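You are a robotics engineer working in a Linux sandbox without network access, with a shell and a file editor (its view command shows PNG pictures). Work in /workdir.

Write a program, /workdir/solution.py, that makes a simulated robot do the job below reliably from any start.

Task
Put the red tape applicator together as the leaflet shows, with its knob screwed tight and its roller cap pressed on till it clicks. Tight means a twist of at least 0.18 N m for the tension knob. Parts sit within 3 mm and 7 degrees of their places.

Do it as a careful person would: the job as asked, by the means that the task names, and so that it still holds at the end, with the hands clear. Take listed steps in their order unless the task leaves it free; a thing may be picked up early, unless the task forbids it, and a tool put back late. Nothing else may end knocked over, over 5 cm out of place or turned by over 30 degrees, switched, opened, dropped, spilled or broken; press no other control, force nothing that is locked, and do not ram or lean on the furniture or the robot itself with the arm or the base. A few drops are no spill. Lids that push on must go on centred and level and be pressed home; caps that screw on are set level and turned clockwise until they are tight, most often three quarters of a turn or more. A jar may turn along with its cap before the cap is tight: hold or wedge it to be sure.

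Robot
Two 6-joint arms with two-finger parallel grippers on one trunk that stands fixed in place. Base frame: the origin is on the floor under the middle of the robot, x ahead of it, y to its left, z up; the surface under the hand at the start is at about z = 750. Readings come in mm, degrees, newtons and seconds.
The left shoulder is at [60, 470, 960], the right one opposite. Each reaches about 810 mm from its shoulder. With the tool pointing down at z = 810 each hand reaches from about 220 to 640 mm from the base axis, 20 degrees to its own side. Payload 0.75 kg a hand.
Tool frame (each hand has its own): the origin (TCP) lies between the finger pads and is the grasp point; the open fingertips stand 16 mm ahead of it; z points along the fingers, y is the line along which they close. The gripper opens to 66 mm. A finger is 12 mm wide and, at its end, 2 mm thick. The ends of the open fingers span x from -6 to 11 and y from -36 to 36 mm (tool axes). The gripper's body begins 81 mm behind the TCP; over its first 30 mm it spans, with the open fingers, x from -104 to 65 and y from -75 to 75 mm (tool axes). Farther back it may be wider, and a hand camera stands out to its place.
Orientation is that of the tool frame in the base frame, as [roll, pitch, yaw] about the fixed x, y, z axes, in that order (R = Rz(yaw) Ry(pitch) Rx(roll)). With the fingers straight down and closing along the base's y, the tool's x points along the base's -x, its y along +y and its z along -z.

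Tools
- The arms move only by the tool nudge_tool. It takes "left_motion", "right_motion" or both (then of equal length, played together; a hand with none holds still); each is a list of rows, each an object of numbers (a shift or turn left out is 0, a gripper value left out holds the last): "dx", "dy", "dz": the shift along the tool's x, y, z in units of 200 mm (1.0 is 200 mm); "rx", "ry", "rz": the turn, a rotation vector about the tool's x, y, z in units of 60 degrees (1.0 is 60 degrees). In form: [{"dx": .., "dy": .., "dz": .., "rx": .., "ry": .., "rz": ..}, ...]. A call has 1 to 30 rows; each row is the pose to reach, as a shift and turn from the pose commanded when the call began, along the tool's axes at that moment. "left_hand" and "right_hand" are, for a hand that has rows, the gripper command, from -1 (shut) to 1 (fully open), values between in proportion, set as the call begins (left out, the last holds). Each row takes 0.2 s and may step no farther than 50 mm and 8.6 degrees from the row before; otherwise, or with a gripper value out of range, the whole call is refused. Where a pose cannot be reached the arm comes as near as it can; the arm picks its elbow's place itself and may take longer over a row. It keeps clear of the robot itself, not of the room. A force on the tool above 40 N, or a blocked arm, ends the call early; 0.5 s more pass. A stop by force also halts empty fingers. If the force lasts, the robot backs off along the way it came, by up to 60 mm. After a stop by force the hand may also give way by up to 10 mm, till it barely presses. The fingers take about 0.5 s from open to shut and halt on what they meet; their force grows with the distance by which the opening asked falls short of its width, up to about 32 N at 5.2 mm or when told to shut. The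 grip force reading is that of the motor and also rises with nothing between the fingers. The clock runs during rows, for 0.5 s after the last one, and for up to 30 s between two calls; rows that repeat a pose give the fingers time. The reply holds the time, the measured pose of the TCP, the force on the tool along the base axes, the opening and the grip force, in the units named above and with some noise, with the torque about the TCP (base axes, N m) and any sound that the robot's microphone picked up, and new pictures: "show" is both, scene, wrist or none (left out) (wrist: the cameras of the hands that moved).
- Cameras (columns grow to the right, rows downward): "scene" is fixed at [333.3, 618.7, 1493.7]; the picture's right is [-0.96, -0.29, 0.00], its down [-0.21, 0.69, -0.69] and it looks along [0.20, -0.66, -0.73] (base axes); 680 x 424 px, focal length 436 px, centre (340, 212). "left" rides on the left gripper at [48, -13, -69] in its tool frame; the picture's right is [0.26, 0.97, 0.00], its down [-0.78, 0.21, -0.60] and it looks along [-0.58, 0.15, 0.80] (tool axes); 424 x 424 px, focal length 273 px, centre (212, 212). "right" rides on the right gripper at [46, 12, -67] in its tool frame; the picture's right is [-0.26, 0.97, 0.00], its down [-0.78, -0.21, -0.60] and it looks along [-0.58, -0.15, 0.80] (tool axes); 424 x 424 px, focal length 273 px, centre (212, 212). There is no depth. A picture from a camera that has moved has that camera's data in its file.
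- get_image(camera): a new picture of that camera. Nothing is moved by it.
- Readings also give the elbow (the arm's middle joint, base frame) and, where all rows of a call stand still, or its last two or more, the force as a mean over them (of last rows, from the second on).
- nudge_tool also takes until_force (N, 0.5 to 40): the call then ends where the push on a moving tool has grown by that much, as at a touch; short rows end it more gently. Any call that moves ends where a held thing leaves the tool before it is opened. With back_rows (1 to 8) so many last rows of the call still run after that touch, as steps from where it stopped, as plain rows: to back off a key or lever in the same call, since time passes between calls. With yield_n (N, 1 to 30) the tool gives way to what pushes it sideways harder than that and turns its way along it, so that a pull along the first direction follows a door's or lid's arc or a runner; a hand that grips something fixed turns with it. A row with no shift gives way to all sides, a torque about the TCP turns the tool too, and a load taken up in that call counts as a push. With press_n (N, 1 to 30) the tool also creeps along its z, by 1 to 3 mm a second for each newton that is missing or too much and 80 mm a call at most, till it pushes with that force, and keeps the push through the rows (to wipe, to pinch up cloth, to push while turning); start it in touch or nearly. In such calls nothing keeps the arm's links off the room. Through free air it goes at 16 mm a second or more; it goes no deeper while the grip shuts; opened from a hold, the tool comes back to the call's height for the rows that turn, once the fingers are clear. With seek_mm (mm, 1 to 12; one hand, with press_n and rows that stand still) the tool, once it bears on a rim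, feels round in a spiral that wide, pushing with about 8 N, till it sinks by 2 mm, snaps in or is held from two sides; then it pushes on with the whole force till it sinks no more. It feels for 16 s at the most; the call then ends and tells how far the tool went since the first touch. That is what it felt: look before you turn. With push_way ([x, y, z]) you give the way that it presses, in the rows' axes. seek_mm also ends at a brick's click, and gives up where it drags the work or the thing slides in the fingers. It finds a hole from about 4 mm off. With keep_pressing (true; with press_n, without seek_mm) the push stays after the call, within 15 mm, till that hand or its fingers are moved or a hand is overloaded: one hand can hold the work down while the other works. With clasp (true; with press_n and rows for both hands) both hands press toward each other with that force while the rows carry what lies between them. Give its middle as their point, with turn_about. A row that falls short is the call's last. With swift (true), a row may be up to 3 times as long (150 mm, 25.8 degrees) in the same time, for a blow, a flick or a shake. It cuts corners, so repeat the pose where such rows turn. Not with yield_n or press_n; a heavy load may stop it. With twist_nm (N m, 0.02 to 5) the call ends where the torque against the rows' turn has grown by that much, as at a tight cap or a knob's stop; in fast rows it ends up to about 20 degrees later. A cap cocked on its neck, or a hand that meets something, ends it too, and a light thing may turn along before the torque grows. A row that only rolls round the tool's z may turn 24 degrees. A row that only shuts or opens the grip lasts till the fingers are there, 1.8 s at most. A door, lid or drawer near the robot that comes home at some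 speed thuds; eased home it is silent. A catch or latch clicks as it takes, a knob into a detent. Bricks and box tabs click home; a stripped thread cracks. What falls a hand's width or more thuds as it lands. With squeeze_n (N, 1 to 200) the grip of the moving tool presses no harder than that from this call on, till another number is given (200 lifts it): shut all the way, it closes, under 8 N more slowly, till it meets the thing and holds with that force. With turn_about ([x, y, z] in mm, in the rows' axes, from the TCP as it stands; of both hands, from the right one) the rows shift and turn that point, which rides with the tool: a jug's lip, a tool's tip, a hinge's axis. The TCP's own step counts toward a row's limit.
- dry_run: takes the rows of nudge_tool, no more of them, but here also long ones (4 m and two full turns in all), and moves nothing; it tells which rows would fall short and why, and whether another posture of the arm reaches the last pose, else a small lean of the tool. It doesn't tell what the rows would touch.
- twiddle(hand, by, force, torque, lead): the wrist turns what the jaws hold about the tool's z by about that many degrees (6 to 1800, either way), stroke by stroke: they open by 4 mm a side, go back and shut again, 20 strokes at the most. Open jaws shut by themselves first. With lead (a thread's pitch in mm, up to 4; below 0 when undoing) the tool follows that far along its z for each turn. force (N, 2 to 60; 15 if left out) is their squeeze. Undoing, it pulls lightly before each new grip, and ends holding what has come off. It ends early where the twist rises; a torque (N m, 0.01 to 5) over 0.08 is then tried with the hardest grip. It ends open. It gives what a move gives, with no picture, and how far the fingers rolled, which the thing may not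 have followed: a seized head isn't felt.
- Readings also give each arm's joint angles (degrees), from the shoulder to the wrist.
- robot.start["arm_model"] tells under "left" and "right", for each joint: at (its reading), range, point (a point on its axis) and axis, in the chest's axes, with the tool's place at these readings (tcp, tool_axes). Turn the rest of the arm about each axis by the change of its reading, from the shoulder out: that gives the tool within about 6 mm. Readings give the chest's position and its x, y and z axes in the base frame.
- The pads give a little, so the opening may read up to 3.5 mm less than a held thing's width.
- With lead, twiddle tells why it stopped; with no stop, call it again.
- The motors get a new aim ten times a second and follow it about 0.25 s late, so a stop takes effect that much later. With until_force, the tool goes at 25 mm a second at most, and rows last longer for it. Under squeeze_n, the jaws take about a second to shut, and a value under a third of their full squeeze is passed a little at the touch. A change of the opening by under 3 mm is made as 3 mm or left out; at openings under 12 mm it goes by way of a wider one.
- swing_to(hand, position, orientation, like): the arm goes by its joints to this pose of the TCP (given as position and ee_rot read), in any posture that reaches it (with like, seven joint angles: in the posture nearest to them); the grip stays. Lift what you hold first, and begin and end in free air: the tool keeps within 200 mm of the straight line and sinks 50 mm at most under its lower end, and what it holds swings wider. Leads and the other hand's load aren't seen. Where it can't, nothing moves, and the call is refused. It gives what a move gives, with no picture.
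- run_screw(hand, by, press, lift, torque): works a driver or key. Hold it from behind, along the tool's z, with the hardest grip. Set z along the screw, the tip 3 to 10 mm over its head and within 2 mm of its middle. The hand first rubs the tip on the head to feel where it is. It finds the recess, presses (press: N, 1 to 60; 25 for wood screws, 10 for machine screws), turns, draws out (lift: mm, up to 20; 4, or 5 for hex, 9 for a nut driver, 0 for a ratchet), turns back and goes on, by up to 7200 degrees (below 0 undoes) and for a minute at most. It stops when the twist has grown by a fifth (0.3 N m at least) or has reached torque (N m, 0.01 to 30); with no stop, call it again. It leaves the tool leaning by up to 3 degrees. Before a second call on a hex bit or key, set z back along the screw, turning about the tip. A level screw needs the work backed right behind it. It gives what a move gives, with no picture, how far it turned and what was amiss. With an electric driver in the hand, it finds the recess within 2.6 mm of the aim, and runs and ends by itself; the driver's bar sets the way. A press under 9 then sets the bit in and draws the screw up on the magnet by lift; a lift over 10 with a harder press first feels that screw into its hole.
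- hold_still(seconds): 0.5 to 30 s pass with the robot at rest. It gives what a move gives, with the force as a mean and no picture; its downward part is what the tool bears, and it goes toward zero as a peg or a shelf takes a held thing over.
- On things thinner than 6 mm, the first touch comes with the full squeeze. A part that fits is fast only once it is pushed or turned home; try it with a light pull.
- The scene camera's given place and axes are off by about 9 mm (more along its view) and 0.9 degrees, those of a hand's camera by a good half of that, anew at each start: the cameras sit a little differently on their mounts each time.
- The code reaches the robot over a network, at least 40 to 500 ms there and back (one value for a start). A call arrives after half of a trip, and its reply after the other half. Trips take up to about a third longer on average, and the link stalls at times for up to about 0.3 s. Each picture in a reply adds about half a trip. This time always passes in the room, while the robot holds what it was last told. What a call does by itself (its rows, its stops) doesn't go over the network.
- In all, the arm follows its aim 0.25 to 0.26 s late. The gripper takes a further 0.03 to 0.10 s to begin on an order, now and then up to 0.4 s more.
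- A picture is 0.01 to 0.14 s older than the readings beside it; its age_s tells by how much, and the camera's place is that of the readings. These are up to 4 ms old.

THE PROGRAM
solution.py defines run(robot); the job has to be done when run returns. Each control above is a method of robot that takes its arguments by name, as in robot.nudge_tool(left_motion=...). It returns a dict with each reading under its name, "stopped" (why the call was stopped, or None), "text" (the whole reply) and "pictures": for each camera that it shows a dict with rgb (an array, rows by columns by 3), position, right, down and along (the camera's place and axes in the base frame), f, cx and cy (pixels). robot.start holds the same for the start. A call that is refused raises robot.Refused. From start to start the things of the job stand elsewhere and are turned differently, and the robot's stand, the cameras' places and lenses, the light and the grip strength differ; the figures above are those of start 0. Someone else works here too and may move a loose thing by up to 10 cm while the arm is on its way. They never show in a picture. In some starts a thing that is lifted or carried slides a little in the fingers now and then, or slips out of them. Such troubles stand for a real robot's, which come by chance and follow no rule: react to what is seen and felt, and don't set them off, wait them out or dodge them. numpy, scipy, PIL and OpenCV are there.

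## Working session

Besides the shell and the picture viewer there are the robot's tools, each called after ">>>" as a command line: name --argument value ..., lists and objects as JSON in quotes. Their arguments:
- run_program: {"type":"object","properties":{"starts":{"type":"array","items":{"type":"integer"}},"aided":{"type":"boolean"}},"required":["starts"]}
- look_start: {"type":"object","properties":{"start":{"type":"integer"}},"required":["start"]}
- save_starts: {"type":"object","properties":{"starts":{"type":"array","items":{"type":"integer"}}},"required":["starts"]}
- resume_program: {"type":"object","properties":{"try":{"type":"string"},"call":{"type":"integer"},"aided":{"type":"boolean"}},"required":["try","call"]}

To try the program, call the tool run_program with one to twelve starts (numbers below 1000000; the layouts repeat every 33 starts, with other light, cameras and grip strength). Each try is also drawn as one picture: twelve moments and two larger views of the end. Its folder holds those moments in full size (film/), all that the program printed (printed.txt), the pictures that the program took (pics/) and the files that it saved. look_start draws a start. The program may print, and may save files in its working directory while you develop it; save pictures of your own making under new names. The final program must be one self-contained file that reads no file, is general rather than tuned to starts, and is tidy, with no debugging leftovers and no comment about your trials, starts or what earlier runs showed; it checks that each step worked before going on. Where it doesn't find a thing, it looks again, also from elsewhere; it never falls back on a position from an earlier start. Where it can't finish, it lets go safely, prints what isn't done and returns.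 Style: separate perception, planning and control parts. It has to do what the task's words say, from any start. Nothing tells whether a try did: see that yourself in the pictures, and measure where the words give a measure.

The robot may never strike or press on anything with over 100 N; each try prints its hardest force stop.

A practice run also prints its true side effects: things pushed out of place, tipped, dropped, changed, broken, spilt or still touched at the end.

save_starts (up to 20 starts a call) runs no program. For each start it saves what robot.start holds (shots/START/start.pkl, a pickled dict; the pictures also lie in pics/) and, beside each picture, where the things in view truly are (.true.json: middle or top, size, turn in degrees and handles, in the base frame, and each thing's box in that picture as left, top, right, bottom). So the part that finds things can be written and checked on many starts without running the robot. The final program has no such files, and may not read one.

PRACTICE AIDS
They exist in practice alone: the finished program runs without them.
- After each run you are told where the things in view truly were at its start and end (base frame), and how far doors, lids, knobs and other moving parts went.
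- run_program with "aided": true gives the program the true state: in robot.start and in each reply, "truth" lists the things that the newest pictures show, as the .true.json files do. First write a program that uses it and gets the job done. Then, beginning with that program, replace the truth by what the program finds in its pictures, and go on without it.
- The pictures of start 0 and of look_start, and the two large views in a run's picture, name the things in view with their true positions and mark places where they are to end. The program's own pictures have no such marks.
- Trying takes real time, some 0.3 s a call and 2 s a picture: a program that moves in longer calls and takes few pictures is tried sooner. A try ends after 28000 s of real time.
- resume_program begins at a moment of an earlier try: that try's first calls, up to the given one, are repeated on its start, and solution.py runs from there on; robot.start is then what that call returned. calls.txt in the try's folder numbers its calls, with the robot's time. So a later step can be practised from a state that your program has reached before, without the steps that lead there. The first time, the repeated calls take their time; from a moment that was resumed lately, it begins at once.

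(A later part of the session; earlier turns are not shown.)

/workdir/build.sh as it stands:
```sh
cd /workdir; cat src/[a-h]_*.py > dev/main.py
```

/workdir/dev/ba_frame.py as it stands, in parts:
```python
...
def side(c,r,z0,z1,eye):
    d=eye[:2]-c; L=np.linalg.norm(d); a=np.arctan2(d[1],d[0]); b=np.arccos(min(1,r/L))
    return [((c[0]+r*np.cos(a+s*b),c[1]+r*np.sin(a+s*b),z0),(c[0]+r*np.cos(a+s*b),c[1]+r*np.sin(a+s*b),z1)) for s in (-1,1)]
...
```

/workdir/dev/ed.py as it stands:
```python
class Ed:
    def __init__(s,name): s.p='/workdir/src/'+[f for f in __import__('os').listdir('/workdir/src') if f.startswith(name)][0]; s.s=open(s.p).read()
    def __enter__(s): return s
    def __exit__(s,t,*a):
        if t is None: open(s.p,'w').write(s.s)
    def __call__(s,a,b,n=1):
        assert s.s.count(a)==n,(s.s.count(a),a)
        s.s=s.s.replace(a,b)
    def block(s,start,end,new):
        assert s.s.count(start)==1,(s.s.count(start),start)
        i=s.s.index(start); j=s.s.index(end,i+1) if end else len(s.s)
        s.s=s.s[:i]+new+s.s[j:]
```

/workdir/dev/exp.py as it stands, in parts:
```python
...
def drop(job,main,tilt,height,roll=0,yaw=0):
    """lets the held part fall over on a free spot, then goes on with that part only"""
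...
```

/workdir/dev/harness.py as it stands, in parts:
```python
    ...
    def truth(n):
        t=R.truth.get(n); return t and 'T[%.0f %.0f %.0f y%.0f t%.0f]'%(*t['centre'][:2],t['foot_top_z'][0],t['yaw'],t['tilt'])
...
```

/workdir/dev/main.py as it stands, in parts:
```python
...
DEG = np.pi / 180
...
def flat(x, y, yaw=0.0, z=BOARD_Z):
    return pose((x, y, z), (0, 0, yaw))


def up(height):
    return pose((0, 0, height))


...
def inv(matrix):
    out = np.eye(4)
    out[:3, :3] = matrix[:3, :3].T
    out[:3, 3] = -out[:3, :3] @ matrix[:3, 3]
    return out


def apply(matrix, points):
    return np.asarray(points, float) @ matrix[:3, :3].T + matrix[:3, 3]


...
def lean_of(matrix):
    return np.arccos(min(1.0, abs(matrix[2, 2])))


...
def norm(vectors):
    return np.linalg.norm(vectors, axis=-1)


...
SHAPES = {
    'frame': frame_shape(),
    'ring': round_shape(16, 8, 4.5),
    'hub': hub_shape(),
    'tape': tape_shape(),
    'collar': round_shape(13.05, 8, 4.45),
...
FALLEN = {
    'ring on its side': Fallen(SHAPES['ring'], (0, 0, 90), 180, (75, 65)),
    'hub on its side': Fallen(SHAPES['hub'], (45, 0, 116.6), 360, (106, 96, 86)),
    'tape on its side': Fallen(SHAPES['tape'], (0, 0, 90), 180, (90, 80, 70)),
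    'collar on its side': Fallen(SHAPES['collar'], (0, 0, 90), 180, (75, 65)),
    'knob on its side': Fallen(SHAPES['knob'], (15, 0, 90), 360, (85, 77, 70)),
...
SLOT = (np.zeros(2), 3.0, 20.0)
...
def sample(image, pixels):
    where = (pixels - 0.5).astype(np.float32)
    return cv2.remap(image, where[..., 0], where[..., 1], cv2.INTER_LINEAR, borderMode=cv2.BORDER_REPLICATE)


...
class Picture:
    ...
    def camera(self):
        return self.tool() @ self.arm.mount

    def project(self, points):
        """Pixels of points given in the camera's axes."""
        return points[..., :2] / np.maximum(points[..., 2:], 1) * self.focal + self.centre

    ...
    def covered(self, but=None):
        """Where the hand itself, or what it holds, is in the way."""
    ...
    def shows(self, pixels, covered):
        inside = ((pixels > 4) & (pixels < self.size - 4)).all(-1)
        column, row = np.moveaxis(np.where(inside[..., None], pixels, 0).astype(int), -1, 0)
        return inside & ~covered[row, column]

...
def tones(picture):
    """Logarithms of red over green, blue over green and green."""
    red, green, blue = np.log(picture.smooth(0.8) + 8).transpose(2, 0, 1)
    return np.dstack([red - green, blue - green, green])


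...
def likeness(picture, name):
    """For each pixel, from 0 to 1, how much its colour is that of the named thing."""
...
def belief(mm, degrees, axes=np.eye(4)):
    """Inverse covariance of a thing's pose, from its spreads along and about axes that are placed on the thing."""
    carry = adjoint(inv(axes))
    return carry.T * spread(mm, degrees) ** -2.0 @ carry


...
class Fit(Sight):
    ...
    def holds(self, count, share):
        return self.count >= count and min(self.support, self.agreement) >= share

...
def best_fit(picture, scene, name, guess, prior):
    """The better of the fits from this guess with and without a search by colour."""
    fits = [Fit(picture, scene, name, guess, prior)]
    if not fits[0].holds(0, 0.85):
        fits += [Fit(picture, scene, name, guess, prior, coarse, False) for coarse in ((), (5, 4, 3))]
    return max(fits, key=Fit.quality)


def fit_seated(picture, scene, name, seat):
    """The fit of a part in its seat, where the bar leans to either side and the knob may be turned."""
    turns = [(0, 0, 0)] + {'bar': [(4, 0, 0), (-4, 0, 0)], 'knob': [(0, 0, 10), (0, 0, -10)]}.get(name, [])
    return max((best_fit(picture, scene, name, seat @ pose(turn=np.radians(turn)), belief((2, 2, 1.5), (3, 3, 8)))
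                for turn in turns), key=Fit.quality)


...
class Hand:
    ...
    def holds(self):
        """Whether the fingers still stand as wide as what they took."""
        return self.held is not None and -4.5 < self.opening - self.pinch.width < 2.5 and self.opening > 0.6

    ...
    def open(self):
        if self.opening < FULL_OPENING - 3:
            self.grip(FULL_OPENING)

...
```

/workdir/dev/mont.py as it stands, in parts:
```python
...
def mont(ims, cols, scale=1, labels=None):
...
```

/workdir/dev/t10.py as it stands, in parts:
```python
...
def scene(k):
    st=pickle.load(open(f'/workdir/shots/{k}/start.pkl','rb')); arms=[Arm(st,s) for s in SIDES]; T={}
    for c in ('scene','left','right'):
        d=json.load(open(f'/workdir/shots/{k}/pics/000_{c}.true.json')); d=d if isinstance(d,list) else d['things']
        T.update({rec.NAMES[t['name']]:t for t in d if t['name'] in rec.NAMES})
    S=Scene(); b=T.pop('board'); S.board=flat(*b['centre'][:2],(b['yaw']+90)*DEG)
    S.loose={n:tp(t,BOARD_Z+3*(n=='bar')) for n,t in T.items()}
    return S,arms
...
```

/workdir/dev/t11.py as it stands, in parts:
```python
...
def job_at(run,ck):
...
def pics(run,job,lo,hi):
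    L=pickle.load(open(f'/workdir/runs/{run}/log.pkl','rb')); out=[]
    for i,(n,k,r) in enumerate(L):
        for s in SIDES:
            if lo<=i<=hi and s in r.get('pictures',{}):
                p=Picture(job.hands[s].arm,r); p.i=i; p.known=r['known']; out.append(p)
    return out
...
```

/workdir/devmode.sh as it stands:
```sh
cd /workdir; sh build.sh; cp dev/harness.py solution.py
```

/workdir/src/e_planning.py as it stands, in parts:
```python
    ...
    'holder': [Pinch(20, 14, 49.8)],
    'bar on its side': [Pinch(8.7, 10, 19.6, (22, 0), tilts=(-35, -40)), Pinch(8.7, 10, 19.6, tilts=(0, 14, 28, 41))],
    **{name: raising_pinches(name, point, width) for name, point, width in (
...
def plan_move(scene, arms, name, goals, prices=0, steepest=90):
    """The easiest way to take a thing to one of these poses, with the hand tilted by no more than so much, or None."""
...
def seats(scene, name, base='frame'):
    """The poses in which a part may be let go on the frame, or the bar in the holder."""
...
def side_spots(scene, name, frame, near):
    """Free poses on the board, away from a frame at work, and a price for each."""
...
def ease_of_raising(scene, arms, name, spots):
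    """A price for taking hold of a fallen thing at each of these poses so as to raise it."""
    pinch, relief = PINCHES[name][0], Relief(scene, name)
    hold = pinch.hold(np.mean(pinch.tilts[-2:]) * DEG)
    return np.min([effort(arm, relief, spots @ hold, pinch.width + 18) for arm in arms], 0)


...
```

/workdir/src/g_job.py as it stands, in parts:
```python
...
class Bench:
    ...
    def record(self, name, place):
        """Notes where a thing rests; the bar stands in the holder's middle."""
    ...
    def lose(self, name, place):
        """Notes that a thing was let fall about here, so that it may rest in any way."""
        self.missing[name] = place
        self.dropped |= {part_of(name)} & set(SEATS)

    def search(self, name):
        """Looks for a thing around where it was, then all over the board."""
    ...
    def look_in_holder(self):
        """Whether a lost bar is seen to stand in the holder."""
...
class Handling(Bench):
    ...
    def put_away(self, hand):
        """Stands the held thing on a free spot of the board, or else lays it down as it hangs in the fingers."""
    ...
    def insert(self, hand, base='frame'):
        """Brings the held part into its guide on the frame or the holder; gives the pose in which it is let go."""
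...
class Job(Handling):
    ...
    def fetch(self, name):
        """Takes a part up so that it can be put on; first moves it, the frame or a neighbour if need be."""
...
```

View /workdir/runs/051_start29/fit_437_bar.jpg

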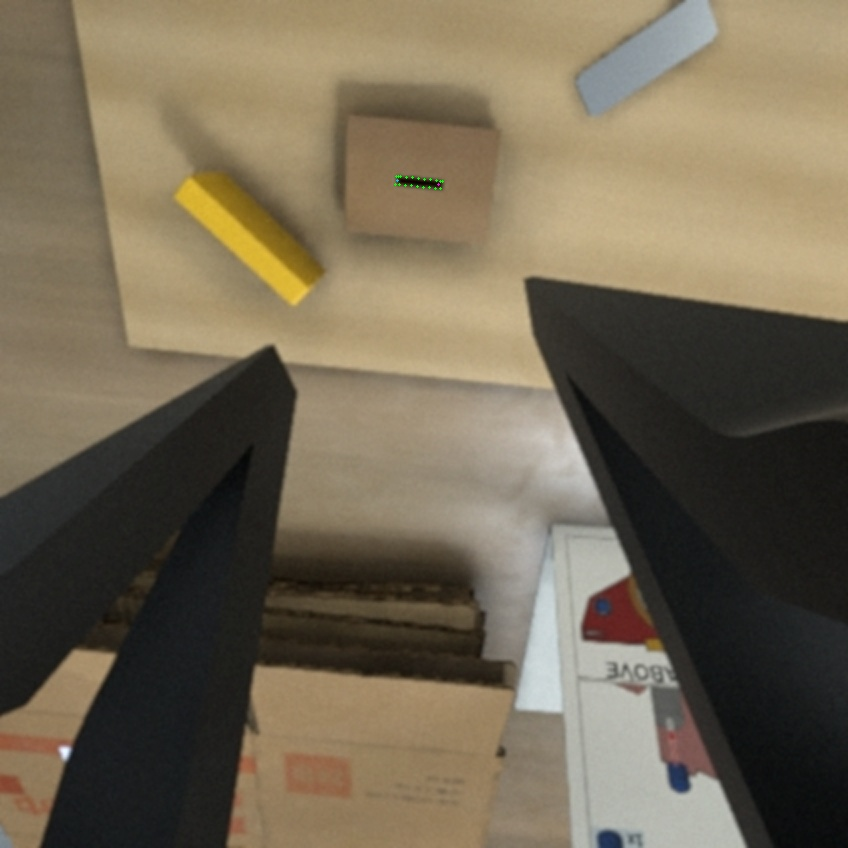

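```bash
cd /workdir; cat > /tmp/e.py <<'EOF'
import sys; sys.path.insert(0,'/workdir/dev')
from ed import Ed
with Ed('d') as r:
    r("def fit_held(",'''def shows_bar(picture, scene, holder):
    """Whether the bar shows in a holder at this pose; the empty slot has a like outline from above, but is dark."""
    fit = fit_seated(picture, scene, 'bar', holder @ up(SLOT[1]))
    top = picture.project(apply(inv(fit.camera) @ fit.place, (0, 0, SHAPES['bar'].height)))
    light = sample(tones(picture) - picture.arm.board_tone, top[None, None])[0, 0, 2]
    log('  in holder', fit.count, fit.support, fit.agreement, float(light))  #D
    return fit.holds(20, 0.5) and light > -0.9


def fit_held(''')
with Ed('g') as r:
    r.block("    def look_in_holder","    def views","")
    r("""        if name == 'bar' and self.look_in_holder():
            return None
""","""        if name == 'bar':
            fit = self.search('holder')
            if shows_bar(fit.picture, self.scene, fit.place):
                self.record(name, fit.place)
                return fit
""")
EOF
python3 /tmp/e.py && sh devmode.sh; cd dev; cat > t74.py <<'EOF'
from t11 import *
import glob
R=[]; main.log=lambda *a:R.append(a) if 'in holder' in a[0] else 0
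for run in sorted(glob.glob('/workdir/runs/050_start*'))+sorted(glob.glob('/workdir/runs/049_start8*')):
    run=os.path.basename(run); L=[l for l in open(f'/workdir/runs/{run}/out.txt')]
    ck=[int(l.split()[0]) for l in L if 'MOUNT bar' in l][0]
    job=job_at(run,ck); sc=job.scene; H=sc.loose['holder']; sc.loose.pop('bar'); out=[]
    for p in pics(run,job,0,9999):
        if (p.i<ck) and 200<norm(p.camera()[:3,3]-H[:3,3])<400 and p.shows(p.project(apply(inv(p.camera()),apply(H,[(0,0,20),(0,0,63)]))),p.covered()).all():
            h=best_fit(p,sc,'holder',H,belief((3,3,1),(.3,.3,6)))
            if h.holds(40,.7): shows_bar(p,sc,h.place); out.append('%.1f'%R[-1][-1])
    print(run[-2:],*out,end=' | ')
job=job_at('032_start29',430); sc=job.scene
for p in pics('051_start29',job,5,20):
    h=best_fit(p,sc,'holder',sc.loose['holder'],belief((3,3,1),(.3,.3,6))); print(shows_bar(p,sc,h.place),R[-1])
EOF
OMP_NUM_THREADS=1 python3 t74.py
```

```text
90 -0.2 -0.1 0.0 -0.2 -0.3 -0.3 -0.3 -0.8 | 91 -0.2 -0.1 0.2 -0.0 0.0 -0.1 -0.3 -0.0 -0.2 -0.1 -0.4 -0.1 -0.2 0.1 0.6 | 92 0.1 -0.3 -0.3 -0.2 -0.2 -0.3 -0.3 -0.3 -0.2 -0.2 -0.3 -0.6 -0.6 0.3 | 93 -0.3 0.3 -0.2 -0.4 -0.4 -0.3 | 94 -0.1 0.1 -0.1 -0.1 -0.2 -0.3 -0.2 -0.2 -0.1 -0.3 -0.3 -0.3 -0.3 -0.3 -0.2 | 95 -0.2 | 96 -0.0 -0.0 -0.2 -0.2 -0.1 -0.3 -0.2 -0.2 -0.4 -0.3 -0.3 -0.1 -0.3 -0.1 -0.1 -0.4 -0.3 -0.3 -0.3 0.9 -0.3 | 97 0.1 -0.0 -0.1 -0.1 -0.1 -0.2 -0.1 -0.1 -0.0 -0.2 -0.2 -0.2 -0.2 -0.1 -0.2 | 98 0.2 -0.2 -0.3 -0.2 -0.2 -0.4 -0.2 -0.4 -0.3 -0.2 -0.4 -0.3 -0.3 0.2 | 80 | 81 -0.2 -0.1 -0.5 -0.3 -0.4 -0.1 -0.2 -0.1 | 82 -0.2 0.3 0.2 | 83 0.0 -0.2 | 84 -0.3 0.3 0.2 | 85 -0.2 -0.1 0.4 -0.1 -0.1 -0.2 -0.4 -0.4 -0.1 -0.1 -0.3 -0.4 -0.2 -0.4 -0.4 0.7 0.0 -0.1 | 86 -0.1 -0.2 -0.2 | 87 -0.0 0.2 0.1 -0.2 -0.3 -0.3 -0.3 | 88 -0.1 0.2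 -0.3 -0.1 -0.1 -0.0 -0.1 -0.1 -0.2 -0.4 -0.0 -0.3 -0.1 -0.0 | 89 0.1 -0.0 -0.4 -0.0 -0.6 -0.4 -0.1 -0.2 -0.2 -0.0 -0.0 -0.1 -0.0 -0.1 -0.5 0.0 -0.1 -0.1 -0.3 -0.2 -0.3 0.4 0.3 | False ('  in holder', 28, np.float64(0.9931972789115646), np.float64(0.8571428571428571), -1.671740174293518)
False ('  in holder', 97, np.float64(0.2232078638216255), np.float64(0.1958762886597938), -0.13176648318767548)
False ('  in holder', 92, np.float64(0.42592592592592593), np.float64(0.5), -0.07959207147359848)
```

```bash
cd /workdir; sed -i 's/return fit.holds(20, 0.5) and light > -0.9/return fit.holds(20, 0.55) and light > -1/' src/d_perception.py; sh devmode.sh
```

```text
(no output)
```

>>> resume_program --try "032_start29" --call 430 --aided true

```text
start 29: the program ran to its end; ended at 1110 s after 12 calls; force stops 0; side effects: none; picture: runs/052_start29/film.png
truly, at the start (base frame, mm): applicator frame middle [505.0, -62.0, 799.0], turned -124.0 degrees; brake ring middle [322.0, -15.0, 762.0], turned -86.0 degrees; tape hub middle [593.0, 112.0, 784.0], turned 148.0 degrees; parcel tape middle [386.0, 293.0, 782.0], turned -123.0 degrees; pressure collar middle [461.0, 131.0, 762.0], turned 133.0 degrees; press roller middle [358.0, -299.0, 785.0], turned 174.0 degrees; tear bar middle [515.0, -305.0, 792.0], turned -91.0 degrees; palm grip middle [548.0, -384.0, 779.0], turned 49.0 degrees; tension knob middle [323.0, 76.0, 766.0], turned 27.0 degrees; roller cap middle [371.0, -257.0, 765.0], turned 67.0 degrees; applicator board middle [459.0, -70.0, 754.0], turned -91.0 degrees; slotted holder middle [516.0, -305.0, 768.0], turned -91.0 degrees
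truly, at the end (base frame, mm): applicator frame middle [425.0, 16.0, 799.0], turned -128.0 degrees; tape hub middle [431.0, 43.0, 795.0], turned 143.0 degrees; parcel tape middle [430.0, 43.0, 796.0], turned -160.0 degrees; press roller middle [398.0, -36.0, 788.0], turned -155.0 degrees; tear bar middle [464.0, -211.0, 759.0], turned -150.0 degrees; palm grip middle [548.0, -384.0, 779.0], turned 49.0 degrees; tension knob middle [431.0, 43.0, 838.0], turned 4.0 degrees; roller cap middle [398.0, -36.0, 822.0], turned 88.0 degrees; slotted holder middle [517.0, -306.0, 768.0], turned -91.0 degrees; applicator board middle [460.0, -70.0, 754.0], turned -91.0 degrees; flat cup carton first short base flap middle [814.0, -321.0, 786.0], turned to 0.1 degrees (shut 90.0, open 0.0); used tissue carton first short base flap middle [842.0, -307.0, 818.0], turned to -8.8 degrees (shut 90.0, open 0.0); flat biscuit carton first short base flap middle [830.0, -320.0, 792.0], turned to 0.1 degrees (shut 90.0, open 0.0); flat tea carton first short base flap middle [818.0, -323.0, 774.0], turned to 0.1 degrees (shut 90.0, open 0.0); flat cup carton second long base flap middle [814.0, -356.0, 783.0], turned to 0.0 degrees (shut 90.0, open 0.0); used tissue carton second long base flap middle [839.0, -330.0, 808.0], turned to -0.0 degrees (shut 90.0, open 0.0)
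truly, parts that move: flat cup carton first short base flap turns from 90 (shut) to 0 (open) degrees: 0.1 at the start, 0.1 to 0.1 on the way, 0.1 at the end; flat cup carton second long base flap turns from 90 (shut) to 0 (open) degrees: 0 at the start, 0 to 0 on the way, 0 at the end; flat tea carton first short base flap turns from 90 (shut) to 0 (open) degrees: 0.1 at the start, 0.1 to 0.1 on the way, 0.1 at the end; flat sock carton second long base flap turns from 90 (shut) to 0 (open) degrees: -0 at the start, -0 to -0 on the way, -0 at the end; flat tea carton second long base flap turns from 90 (shut) to 0 (open) degrees: -0 at the start, -0 to -0 on the way, -0 at the end; flat biscuit carton first short base flap turns from 90 (shut) to 0 (open) degrees: 0.1 at the start, 0.1 to 0.1 on the way, 0.1 at the end; used tissue carton first short base flap turns from 90 (shut) to 0 (open) degrees: -8.8 at the start, -8.8 to -8.8 on the way, -8.8 at the end; used tissue carton second long base flap turns from 90 (shut) to 0 (open) degrees: -0 at the start, -0 to -0 on the way, -0 at the end
Setback: the bar on its side cannot be reached.
Setback: the bar on its side cannot be reached.
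Setback: the bar on its side cannot be reached.
Setback: the bar on its side cannot be reached.
Setback: the bar on its side cannot be reached.
Setback: the bar on its side cannot be reached.
Setback: the bar on its side cannot be reached.
```

```bash
cd /workdir; grep -v settle runs/052_start29/out.txt | head -60 | cut -c1-170
```

```text
432 DROP bar [483.6 -238.0 894.5]
435 MOUNT bar
437    anyhow ((lder 3.53 88 0.88 0.88))
437   search holder [518.2 -307.0 758.0] (holder [518.5 -307.0 757.8] 89.12 None) T[517 -306 758 y-91 t0]
437   in holder 28 0.99 0.86 -1.57
439    anyhow ((side 3.12 105 0.79 0.70))
439   search bar [479.9 -238.6 758.0] (bar on its side [466.3 -212.5 758.0] 119.71 None) T[464 -211 758 y-150 t90]
439 SETBACK the bar on its side cannot be reached
439 ck run
440 MOUNT bar
440 SETBACK the bar on its side cannot be reached
440 ck run
441 MOUNT bar
441 SETBACK the bar on its side cannot be reached
441 ck run
442 MOUNT bar
442 SETBACK the bar on its side cannot be reached
442 ck run
442 MOUNT bar
442 SETBACK the bar on its side cannot be reached
442 ck run
442 MOUNT bar
442 SETBACK the bar on its side cannot be reached
442 ck run
442 MOUNT bar
442 SETBACK the bar on its side cannot be reached
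442 ck run
Traceback (most recent call last):
  File "solution.py", line 36, in run
    import exp; return getattr(exp,f[2])(job,main,*map(float,f[3:]))
                       ~~~~~~~~~~~~~~~~~^^^^^^^^^^^^^^^^^^^^^^^^^^^^
  File "/workdir/dev/exp.py", line 60, in drop
    job.persist(job.mount,name)
    ~~~~~~~~~~~^^^^^^^^^^^^^^^^
  File "/workdir/dev/main.py", line 2294, in persist
    raise Trouble('too many setbacks')
main.Trouble: too many setbacks

442 end t 1109.70
```

```bash
cd /workdir; sed -i 's/Pinch(8.7, 10, 19.6/Pinch(9.3, 10, 19.6/g' src/e_planning.py; sh devmode.sh; cd dev; cat > t75.py <<'EOF'
from t11 import *
main.log=lambda *a:None
job=job_at('052_start29',439); sc=job.scene; N='bar on its side'; sc.mishaps=[]
P=sc.loose[N]
for xy in (P[:2,3],(470,-150),(420,-130),(560,-100),(350,-250)):
  out=[]
  for yaw in range(0,180,20):
    sc.loose[N]=flat(*xy,yaw*DEG)
    goals=seats(sc,'bar','holder')@inv(FALLEN[N].rest)
    m=plan_move(sc,job.arms,N,goals,0)
    if m: out.append('%s%d:%.0f'%(m.arm.side[0],lean_of(m.hold)/DEG,m.price))
    else:
        spots,pr=side_spots(sc,N,sc.loose['frame'],xy); m=plan_move(sc,job.arms,N,spots,pr+ease_of_raising(sc,job.arms,N,spots))
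        if m:
            sc.loose[N]=m.goal; out.append('relay'+('+' if plan_move(sc,job.arms,N,goals,0) else '-'))
        else: out.append('--')
  print(xy,*out)
EOF
OMP_NUM_THREADS=1 python3 t75.py
```

```text
[ 466.34 -212.54] r35:12 relay+ relay+ relay+ r35:12 r35:14 relay+ r35:12 r35:10
(470, -150) r35:12 relay+ relay+ relay+ r35:13 relay+ relay+ r35:11 relay+
(420, -130) r35:12 relay+ relay+ relay+ r35:12 r35:12 relay+ r35:13 r35:10
(560, -100) relay+ relay+ relay+ relay+ relay+ r35:14 -- -- relay+
(350, -250) relay+ r35:10 r35:9 r35:11 r35:11 r35:10 r35:10 r35:11 r35:14
```

>>> resume_program --try "032_start29" --call 430 --aided true

```text
start 29: the program ran to its end; ended at 1247 s after 72 calls; force stops 0; side effects: none; picture: runs/053_start29/film.png
truly, at the start (base frame, mm): applicator frame middle [505.0, -62.0, 799.0], turned -124.0 degrees; brake ring middle [322.0, -15.0, 762.0], turned -86.0 degrees; tape hub middle [593.0, 112.0, 784.0], turned 148.0 degrees; parcel tape middle [386.0, 293.0, 782.0], turned -123.0 degrees; pressure collar middle [461.0, 131.0, 762.0], turned 133.0 degrees; press roller middle [358.0, -299.0, 785.0], turned 174.0 degrees; tear bar middle [515.0, -305.0, 792.0], turned -91.0 degrees; palm grip middle [548.0, -384.0, 779.0], turned 49.0 degrees; tension knob middle [323.0, 76.0, 766.0], turned 27.0 degrees; roller cap middle [371.0, -257.0, 765.0], turned 67.0 degrees; applicator board middle [459.0, -70.0, 754.0], turned -91.0 degrees; slotted holder middle [516.0, -305.0, 768.0], turned -91.0 degrees
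truly, at the end (base frame, mm): applicator frame middle [425.0, 16.0, 799.0], turned -128.0 degrees; tape hub middle [431.0, 44.0, 795.0], turned 143.0 degrees; parcel tape middle [430.0, 43.0, 796.0], turned -160.0 degrees; pressure collar middle [432.0, 44.0, 826.0], turned 130.0 degrees; press roller middle [398.0, -36.0, 788.0], turned -154.0 degrees; tear bar middle [414.0, -64.0, 791.0], turned 52.0 degrees; palm grip middle [548.0, -384.0, 779.0], turned 49.0 degrees; tension knob middle [432.0, 44.0, 838.0], turned 4.0 degrees; roller cap middle [398.0, -35.0, 822.0], turned 89.0 degrees; applicator board middle [460.0, -70.0, 754.0], turned -91.0 degrees; slotted holder middle [518.0, -305.0, 768.0], turned -90.0 degrees; applicator leaflet middle [813.0, 10.0, 883.0], turned -89.0 degrees; marker pen middle [605.0, 425.0, 759.0], turned 7.0 degrees; new tape roll middle [605.0, 515.0, 774.0], turned -90.0 degrees
truly, parts that move: flat cup carton first short base flap turns from 90 (shut) to 0 (open) degrees: 0.1 at the start, 0.1 to 0.1 on the way, 0.1 at the end; flat cup carton second long base flap turns from 90 (shut) to 0 (open) degrees: 0 at the start, 0 to 0 on the way, 0 at the end; flat tea carton first short base flap turns from 90 (shut) to 0 (open) degrees: 0.1 at the start, 0.1 to 0.1 on the way, 0.1 at the end; flat sock carton second long base flap turns from 90 (shut) to 0 (open) degrees: -0 at the start, -0 to -0 on the way, -0 at the end; flat tea carton second long base flap turns from 90 (shut) to 0 (open) degrees: -0 at the start, -0 to -0 on the way, -0 at the end; flat biscuit carton first short base flap turns from 90 (shut) to 0 (open) degrees: 0.1 at the start, 0.1 to 0.1 on the way, 0.1 at the end; used tissue carton first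 short base flap turns from 90 (shut) to 0 (open) degrees: -8.8 at the start, -8.8 to -8.8 on the way, -8.8 at the end; used tissue carton second long base flap turns from 90 (shut) to 0 (open) degrees: -0 at the start, -0 to -0 on the way, -0 at the end
```

```bash
cd /workdir; grep -v anyhow runs/053_start29/out.txt | sed -n 5,70p | cut -c1-160
```

```text
439   search bar [480.7 -238.9 758.0] (bar on its side [461.3 -210.4 758.1] 125.80 None) T[459 -209 758 y-143 t90]
439  take bar on its side right tilt 35.00 price 13.06 [461.3 -210.4 758.0]
442   seen bar on its side ([461.0 -210.5 757.9] 126.84 126 0.85 0.82) None
445    settle [0.1 -0.5 0.3]
446   glance bar on its side [-0.6 -0.4 -0.6] 221 0.86 0.87
447    settle [-0.0 -1.1 -1.9]
448   gripped [0.3 0.9 1.8] 18.90
450   in hand [-0.8 0.6 2.1] [-0.1 0.6 0.8] 210 0.90 0.90 18.90
454   in hand [0.0 0.1 -0.0] [-0.0 0.0 -0.2] 210 0.91 0.90 18.90
454   seen holder None T[517 -306 758 y-91 t0]
456   in hand [-0.2 -0.1 0.5] [0.0 0.2 0.1] 209 0.81 0.81 18.90
456   seen holder ([518.5 -307.6 758.1] 88.77 107 0.67 0.74) T[517 -306 758 y-91 t0]
459   in hand [0.1 -0.3 -0.3] [-0.2 -0.3 0.5] 209 0.75 0.75 18.90
459   glance holder [-1.5 -0.4 -0.1] 74 0.85 0.85
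459    guide [-1.5 -0.4 -0.1]
460    settle [0.2 -1.0 -0.4]
461    settle [-0.2 0.1 0.2]
462    feel 0 (0.87 -0.03 -8.41) (-2.20 -0.60 4.00)
464   lower -2 [1.5 -2.9 0.9] (-6.60 -1.90 7.90)
467  take bar right tilt 0.00 price 1.75 [516.9 -307.9 761.0]
471   seen holder ([520.2 -306.8 757.7] 89.58 189 0.68 0.74) T[519 -305 758 y-90 t0]
475    settle [-0.6 0.4 -1.1]
476   glance holder [-0.0 -0.4 -0.3] 170 0.64 0.72
477    settle [-1.2 0.2 -0.9]
478    settle [0.3 0.1 0.5]
479   gripped [0.5 -0.1 -0.5] 1.50
481   in hand [-0.1 -0.3 -0.1] [-0.8 0.0 -0.9] 66 0.95 0.97 1.50
481 ck put_on
484   in hand [0.2 0.0 -0.0] [-0.0 -0.2 -0.0] 66 0.79 0.85 1.50
484   seen frame ([428.9 15.8 758.2] -128.21 139 0.79 0.83) T[425 16 758 y-128 t0]
488   in hand [0.1 -0.2 0.2] [-0.3 -0.1 -0.0] 64 0.79 0.84 1.50
488   glance frame [-0.0 -0.9 -0.8] 149 0.95 0.79
488    guide [-0.4 -0.8 -0.8]
489    settle [3.3 1.4 2.3]
490    settle [1.6 0.4 -0.4]
491    settle [0.2 1.4 1.1]
492    settle [-1.0 -0.3 -0.8]
493    settle [0.6 0.3 1.9]
495    feel 0 (0.60 0.25 -7.26) (-1.10 1.00 2.90)
497   lower -2 [-0.4 0.2 0.4] (-2.00 -2.50 6.40)
502   seen frame ([429.1 16.1 757.9] -128.14 306 0.90 0.80) T[425 16 758 y-128 t0]
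502   after [0.2 -0.3 -0.1 0.2 -0.7 -1.2] 63 0.87 0.92 T[414 -64 761 y52 t0] T[425 16 758 y-128 t0]
502 end t 1246.60
```

```bash
cd /workdir; cat >> dev/exp.py <<'EOF'
def back(job,main):
    """puts the bar back, forgets it, goes on; then drops it"""
    h=next(h for h in job.hands.values() if h.held); job.put_away(h); p=job.scene.loose.pop('bar'); job.lose('bar',p); main.log('BACK',main.truth('bar'))
    job.search('bar'); job.fetch('bar'); drop(job,main,20,100,0,30)
EOF
echo "050_start90 466 back" > resume.txt
```

```text
(no output)
```

>>> resume_program --try "050_start90" --call 466 --aided true

```text
start 90: the program ran to its end; ended at 1329 s after 149 calls; force stops 0; side effects: none; picture: runs/054_start90/film.png
truly, at the start (base frame, mm): applicator frame middle [383.0, -21.0, 799.0], turned -1.0 degrees; brake ring middle [345.0, 159.0, 762.0], turned -114.0 degrees; tape hub middle [458.0, 110.0, 784.0], turned 11.0 degrees; parcel tape middle [352.0, 360.0, 782.0], turned -39.0 degrees; pressure collar middle [612.0, 45.0, 762.0], turned -98.0 degrees; press roller middle [485.0, -272.0, 785.0], turned -109.0 degrees; tear bar middle [511.0, -203.0, 792.0], turned -91.0 degrees; palm grip middle [385.0, -172.0, 779.0], turned -77.0 degrees; tension knob middle [586.0, 95.0, 766.0], turned -72.0 degrees; roller cap middle [335.0, -123.0, 765.0], turned 33.0 degrees; applicator board middle [456.0, 33.0, 754.0], turned -91.0 degrees; slotted holder middle [513.0, -203.0, 768.0], turned -91.0 degrees; applicator leaflet middle [749.0, 222.0, 883.0], turned -92.0 degrees
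truly, at the end (base frame, mm): applicator frame middle [373.0, 10.0, 799.0], turned -77.0 degrees; brake ring middle [356.0, 32.0, 765.0], turned -123.0 degrees; tape hub middle [356.0, 32.0, 795.0], turned 12.0 degrees; parcel tape middle [355.0, 33.0, 796.0], turned -46.0 degrees; pressure collar middle [356.0, 32.0, 826.0], turned -126.0 degrees; press roller middle [396.0, -44.0, 788.0], turned -70.0 degrees; tear bar middle [430.0, -49.0, 791.0], turned -78.0 degrees; palm grip middle [386.0, -172.0, 779.0], turned -77.0 degrees; tension knob middle [356.0, 33.0, 838.0], turned -128.0 degrees; roller cap middle [396.0, -43.0, 822.0], turned 35.0 degrees; applicator board middle [456.0, 32.0, 754.0], turned -91.0 degrees; applicator leaflet middle [749.0, 222.0, 883.0], turned -92.0 degrees; marker pen middle [605.0, 525.0, 759.0], turned 7.0 degrees; flat cup carton first short base flap middle [814.0, -221.0, 786.0], turned to 0.1 degrees (shut 90.0, open 0.0); flat tea carton first short base flap middle [818.0, -223.0, 774.0], turned to 0.1 degrees (shut 90.0, open 0.0); flat biscuit carton first short base flap middle [830.0, -220.0, 792.0], turned to 0.1 degrees (shut 90.0, open 0.0)
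truly, parts that move: flat cup carton first short base flap turns from 90 (shut) to 0 (open) degrees: 0.1 at the start, 0.1 to 0.1 on the way, 0.1 at the end; used tissue carton first short base flap turns from 90 (shut) to 0 (open) degrees: -8.8 at the start, -8.8 to -8.8 on the way, -8.8 at the end; flat biscuit carton first short base flap turns from 90 (shut) to 0 (open) degrees: 0.1 at the start, 0.1 to 0.1 on the way, 0.1 at the end; flat cup carton second long base flap turns from 90 (shut) to 0 (open) degrees: 0 at the start, 0 to 0 on the way, 0 at the end; flat sock carton second long base flap turns from 90 (shut) to 0 (open) degrees: -0 at the start, -0 to -0 on the way, -0 at the end; flat sock carton first long base flap turns from 90 (shut) to 0 (open) degrees: 0 at the start, 0 to 0 on the way, 0 at the end; used tissue carton first long base flap turns from 90 (shut) to 0 (open) degrees: -9.8 at the start, -9.8 to -9.8 on the way, -9.8 at the end; flat biscuit carton first long base flap turns from 90 (shut) to 0 (open) degrees: 0 at the start, 0 to 0 on the way, 0 at the end
Setback: the bar on its side has been moved.
```

```bash
cd /workdir; grep -v "anyhow\|settle\|in hand" runs/054_start90/out.txt | cut -c1-150; echo "050_start93 441 drop 10 120 10" > resume.txt
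```

```text
469   seen holder ([512.9 -203.8 756.5] 88.89 223 0.88 0.91) T[513 -203 758 y-91 t0]
472   glance holder [-0.0 0.0 -0.0] 192 0.74 0.80
472    guide [-0.0 0.0 -0.0]
474    feel 0 (0.26 -0.40 -6.93) (0.80 1.90 2.90)
476   lower -2 [-0.2 0.9 -0.3] (-1.00 0.40 5.80)
479 BACK T[513 -204 762 y-90 t0]
482   search holder [513.1 -203.8 758.0] (holder [512.8 -203.8 756.7] 89.18 None) T[513 -203 758 y-91 t0]
482   in holder 31 1.00 1.00 -0.26
482  take bar right tilt 7.00 price 1.97 [512.8 -203.8 761.0]
485   seen holder ([512.5 -204.0 756.9] 89.27 188 0.90 0.92) T[513 -203 758 y-91 t0]
490   glance holder [-0.0 0.0 -1.5] 197 0.72 0.78
492   gripped [-0.3 0.5 0.2] 1.60
496 DROP bar [497.4 -283.2 920.5]
497    heard thud
498 MOUNT bar
500   search holder [512.6 -204.0 758.0] (holder [511.4 -203.5 756.3] 89.23 None) T[512 -203 758 y-91 t0]
500   in holder 29 0.99 0.83 -2.45
502   search bar [504.2 -274.5 758.0] (bar on its side [525.7 -297.0 758.2] 136.01 None) T[526 -297 758 y-134 t90]
502  take bar on its side right tilt 0.00 price 1.28 [525.7 -297.0 758.0]
505   seen bar on its side ([525.0 -297.2 756.8] 136.18 198 0.93 0.92) None
510   glance bar on its side [0.4 -0.2 -2.3] 189 0.91 0.82
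512   gripped [0.7 -0.1 0.0] 18.90
519   set down [1.1 0.7 -1.1]
522  take bar on its side right tilt 35.00 price 10.91 [441.1 -339.3 758.0]
524   seen bar on its side ([440.7 -339.0 757.5] 14.49 128 0.90 0.88) None
528   glance bar on its side [0.0 0.0 0.0] 195 0.00 0.00
528 SETBACK the bar on its side has been moved
528 ck run
530 MOUNT bar
532   search bar on its side [440.7 -339.0 758.0] (bar on its side [486.1 -300.2 758.0] 14.42 None) None
532  take bar on its side right tilt 0.00 price 0.52 [486.1 -300.2 758.0]
535   seen bar on its side ([486.5 -300.3 756.4] 13.87 213 0.87 0.86) None
539   glance bar on its side [0.4 0.0 -1.9] 198 0.84 0.82
541   gripped [0.3 2.2 0.3] 18.90
547   set down [-0.9 -0.1 -1.6]
550  take bar on its side right tilt 35.00 price 10.93 [419.1 -280.1 758.0]
552   seen bar on its side ([417.8 -280.2 758.4] 14.54 130 0.94 0.88) None
556   glance bar on its side [0.1 0.1 -2.2] 191 0.97 0.94
559   gripped [-0.3 0.4 -0.2] 18.90
564   seen holder ([511.4 -204.3 756.5] 88.91 201 0.79 0.85) T[512 -204 758 y-91 t0]
569   glance holder [-0.7 -0.3 -0.1] 113 1.00 0.93
569    guide [-0.7 -0.3 -0.1]
576    feel 0 (0.14 0.71 -7.00) (-4.90 -4.20 4.30)
578   lower -2 [0.3 -1.5 1.2] (-5.70 -4.60 5.90)
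581  take bar right tilt 7.00 price 1.97 [510.8 -204.5 761.0]
586   seen holder ([512.9 -203.7 756.6] 89.35 188 0.88 0.90) T[513 -203 758 y-90 t0]
593   glance holder [-0.1 0.2 -1.5] 198 0.75 0.80
595   gripped [-0.7 -0.7 -0.8] 1.60
597 ck put_on
600   seen frame ([373.1 10.0 757.8] -78.44 148 0.94 0.96) T[372 9 758 y-78 t0]
604   glance frame [0.1 -0.1 0.2] 157 0.94 0.92
604    guide [0.1 -0.2 0.3]
608    feel 0 (0.50 -0.46 -7.90) (0.30 0.40 2.70)
610   lower -2 [-1.2 2.4 3.2] (-4.90 -7.20 6.80)
615   seen frame ([374.2 10.8 758.0] -77.40 263 0.96 0.92) T[373 10 758 y-77 t0]
615   after [-0.2 0.4 -1.4 -0.3 -1.6 -1.4] 71 0.90 0.93 T[430 -49 761 y-78 t0] T[373 10 758 y-77 t0]
615 end t 1328.70
```

>>> resume_program --try "050_start93" --call 441 --aided true

```text
start 93: the program ran to its end; ended at 1220 s after 54 calls; force stops 0; side effects: none; picture: runs/055_start93/film.png
truly, at the start (base frame, mm): applicator frame middle [502.0, -1.0, 799.0], turned -91.0 degrees; brake ring middle [288.0, 167.0, 762.0], turned 2.0 degrees; tape hub middle [266.0, 2.0, 784.0], turned 98.0 degrees; parcel tape middle [332.0, 293.0, 782.0], turned 36.0 degrees; pressure collar middle [497.0, 248.0, 762.0], turned 172.0 degrees; press roller middle [383.0, -136.0, 785.0], turned 13.0 degrees; tear bar middle [463.0, -256.0, 792.0], turned -90.0 degrees; palm grip middle [347.0, -337.0, 779.0], turned -51.0 degrees; tension knob middle [392.0, -4.0, 766.0], turned 65.0 degrees; roller cap middle [493.0, -315.0, 765.0], turned -165.0 degrees; applicator board middle [405.0, -21.0, 754.0], turned -90.0 degrees; slotted holder middle [464.0, -256.0, 768.0], turned -90.0 degrees; marker pen middle [555.0, 475.0, 759.0], turned 7.0 degrees; applicator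 leaflet middle [776.0, 84.0, 883.0], turned -101.0 degrees
truly, at the end (base frame, mm): applicator frame middle [408.0, 13.0, 799.0], turned -94.0 degrees; tape hub middle [399.0, 39.0, 795.0], turned 85.0 degrees; parcel tape middle [399.0, 39.0, 796.0], turned 22.0 degrees; palm grip middle [347.0, -337.0, 779.0], turned -51.0 degrees; tension knob middle [399.0, 39.0, 838.0], turned 35.0 degrees; slotted holder middle [464.0, -256.0, 768.0], turned -90.0 degrees; marker pen middle [555.0, 475.0, 759.0], turned 7.0 degrees; applicator board middle [405.0, -21.0, 754.0], turned -90.0 degrees; new tape roll middle [555.0, 565.0, 774.0], turned -90.0 degrees
truly, parts that move: flat cup carton first short base flap turns from 90 (shut) to 0 (open) degrees: 0.1 at the start, 0.1 to 0.1 on the way, 0.1 at the end; used tissue carton first short base flap turns from 90 (shut) to 0 (open) degrees: -8.8 at the start, -8.8 to -8.8 on the way, -8.8 at the end; used tissue carton second long base flap turns from 90 (shut) to 0 (open) degrees: -0 at the start, -0 to -0 on the way, -0 at the end; flat cup carton second long base flap turns from 90 (shut) to 0 (open) degrees: 0 at the start, 0 to 0 on the way, 0 at the end; flat biscuit carton first short base flap turns from 90 (shut) to 0 (open) degrees: 0.1 at the start, 0.1 to 0.1 on the way, 0.1 at the end; used tissue carton first long base flap turns from 90 (shut) to 0 (open) degrees: -9.8 at the start, -9.8 to -9.8 on the way, -9.8 at the end; flat sock carton first long base flap turns from 90 (shut) to 0 (open) degrees: 0 at the start, 0 to 0 on the way, 0 at the end; flat biscuit carton first long base flap turns from 90 (shut) to 0 (open) degrees: 0 at the start, 0 to 0 on the way, 0 at the end
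Setback: the bar on its side cannot be reached.
Setback: the bar on its side cannot be reached.
Setback: the bar on its side cannot be reached.
Setback: the bar on its side cannot be reached.
Setback: the bar on its side cannot be reached.
Setback: the bar on its side cannot be reached.
Setback: the bar on its side cannot be reached.
```

```bash
cd /workdir; grep -v "anyhow\|settle\|in hand" runs/055_start93/out.txt | cut -c1-150
```

```text
443 DROP bar [444.7 -182.6 936.8]
444    heard thud
445 MOUNT bar
447   search holder [460.5 -259.2 758.0] None T[464 -256 758 y-90 t0]
449   search holder [480.6 -182.7 758.0] (holder [458.8 -259.0 758.6] 88.86 None) T[464 -256 758 y-90 t0]
449   in holder 50 0.47 0.54 -0.64
451   search bar [437.4 -175.6 758.0] None T[502 -177 758 y-6 t90]
453   search bar [480.6 -182.7 758.0] None T[502 -177 758 y-6 t90]
455   search bar [320.6 -181.3 758.0] (bar on its side [200.2 -61.6 757.7] 135.99 None) T[502 -177 758 y-6 t90]
455  take bar on its side right tilt 35.00 price 10.82 [200.2 -61.6 758.0]
458   seen bar on its side None None
460   search bar on its side [200.2 -61.6 758.0] None None
462   search bar on its side [322.0 -21.3 758.0] None None
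464   search bar on its side [320.6 -181.3 758.0] (bar on its side [199.5 -61.7 758.2] 136.06 None) None
464  take bar on its side right tilt 35.00 price 10.82 [199.5 -61.7 758.0]
466   seen bar on its side None None
468   search bar on its side [199.5 -61.7 758.0] None None
470   search bar on its side [322.0 -21.3 758.0] None None
472   search bar on its side [320.6 -181.3 758.0] (bar on its side [201.2 -63.4 758.1] 136.07 None) None
472  take bar on its side right tilt 35.00 price 10.81 [201.2 -63.4 758.0]
474   seen bar on its side None None
476   search bar on its side [201.2 -63.4 758.0] None None
478   search bar on its side [322.0 -21.3 758.0] None None
480   search bar on its side [320.6 -181.3 758.0] None None
483   search bar on its side [323.4 138.7 758.0] None None
486   search bar on its side [482.0 -22.7 758.0] None None
488   search bar on its side [319.2 -341.3 758.0] None None
490   search bar on its side [480.6 -182.7 758.0] None None
493   search bar on its side [483.4 137.3 758.0] None None
495   search bar on its side [324.8 298.7 758.0] (bar on its side [211.4 138.5 758.0] 89.23 None) None
495 SETBACK the bar on its side cannot be reached
495 ck run
495 MOUNT bar
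495 SETBACK the bar on its side cannot be reached
495 ck run
495 MOUNT bar
495 SETBACK the bar on its side cannot be reached
495 ck run
495 MOUNT bar
495 SETBACK the bar on its side cannot be reached
495 ck run
495 MOUNT bar
495 SETBACK the bar on its side cannot be reached
495 ck run
495 MOUNT bar
495 SETBACK the bar on its side cannot be reached
495 ck run
495 MOUNT bar
495 SETBACK the bar on its side cannot be reached
495 ck run
Traceback (most recent call last):
  File "solution.py", line 36, in run
    import exp; return getattr(exp,f[2])(job,main,*map(float,f[3:]))
                       ~~~~~~~~~~~~~~~~~^^^^^^^^^^^^^^^^^^^^^^^^^^^^
  File "/workdir/dev/exp.py", line 60, in drop
    job.persist(job.mount,name)
    ~~~~~~~~~~~^^^^^^^^^^^^^^^^
  File "/workdir/dev/main.py", line 2294, in persist
    raise Trouble('too many setbacks')
main.Trouble: too many setbacks

495 end t 1219.70
```

```bash
cd /workdir/dev; grep anyhow ../runs/055_start93/out.txt | head -8 | cut -c1-100; cat > t76.py <<'EOF'
from t11 import *
main.log=lambda *a:None
job=job_at('055_start93',495); ims=[]
for p in pics('055_start93',job,0,30):
    if p.i+441 in (451,453,455):
        ims.append(p.raw[...,::-1].copy()); ims.append(cv2.cvtColor((likeness(p,'bar')*255).astype(np.uint8),cv2.COLOR_GRAY2BGR))
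        c=np.array([498.,-180,761]); T=tones(p)-p.arm.board_tone; u=p.project(apply(inv(p.camera()),c)).astype(int)
        if (u>0).all() and (u<424).all(): print(p.i,u,T[u[1]-2:u[1]+3,u[0]-2:u[0]+3].mean((0,1)),p.raw[u[1],u[0]])
cv2.imwrite('/workdir/v/a.jpg',mont(ims[::2]+ims[1::2],3))
EOF
OMP_NUM_THREADS=1 python3 t76.py
```

```text
447    anyhow (None)
449    anyhow ((lder 2.98 98 0.69 0.76))
451    anyhow (None)
453    anyhow (None)
455    anyhow ((side 2.10 95 0.56 0.53))
458    anyhow (None)
460    anyhow (None)
462    anyhow (None)
10 [184 143] [-0.1   0.2   0.29] [117 120 119]
12 [209 106] [-0.13  0.23  0.43] [157 167 172]
14 [134 220] [-0.12  0.21 -1.1 ] [25 24 24]
```

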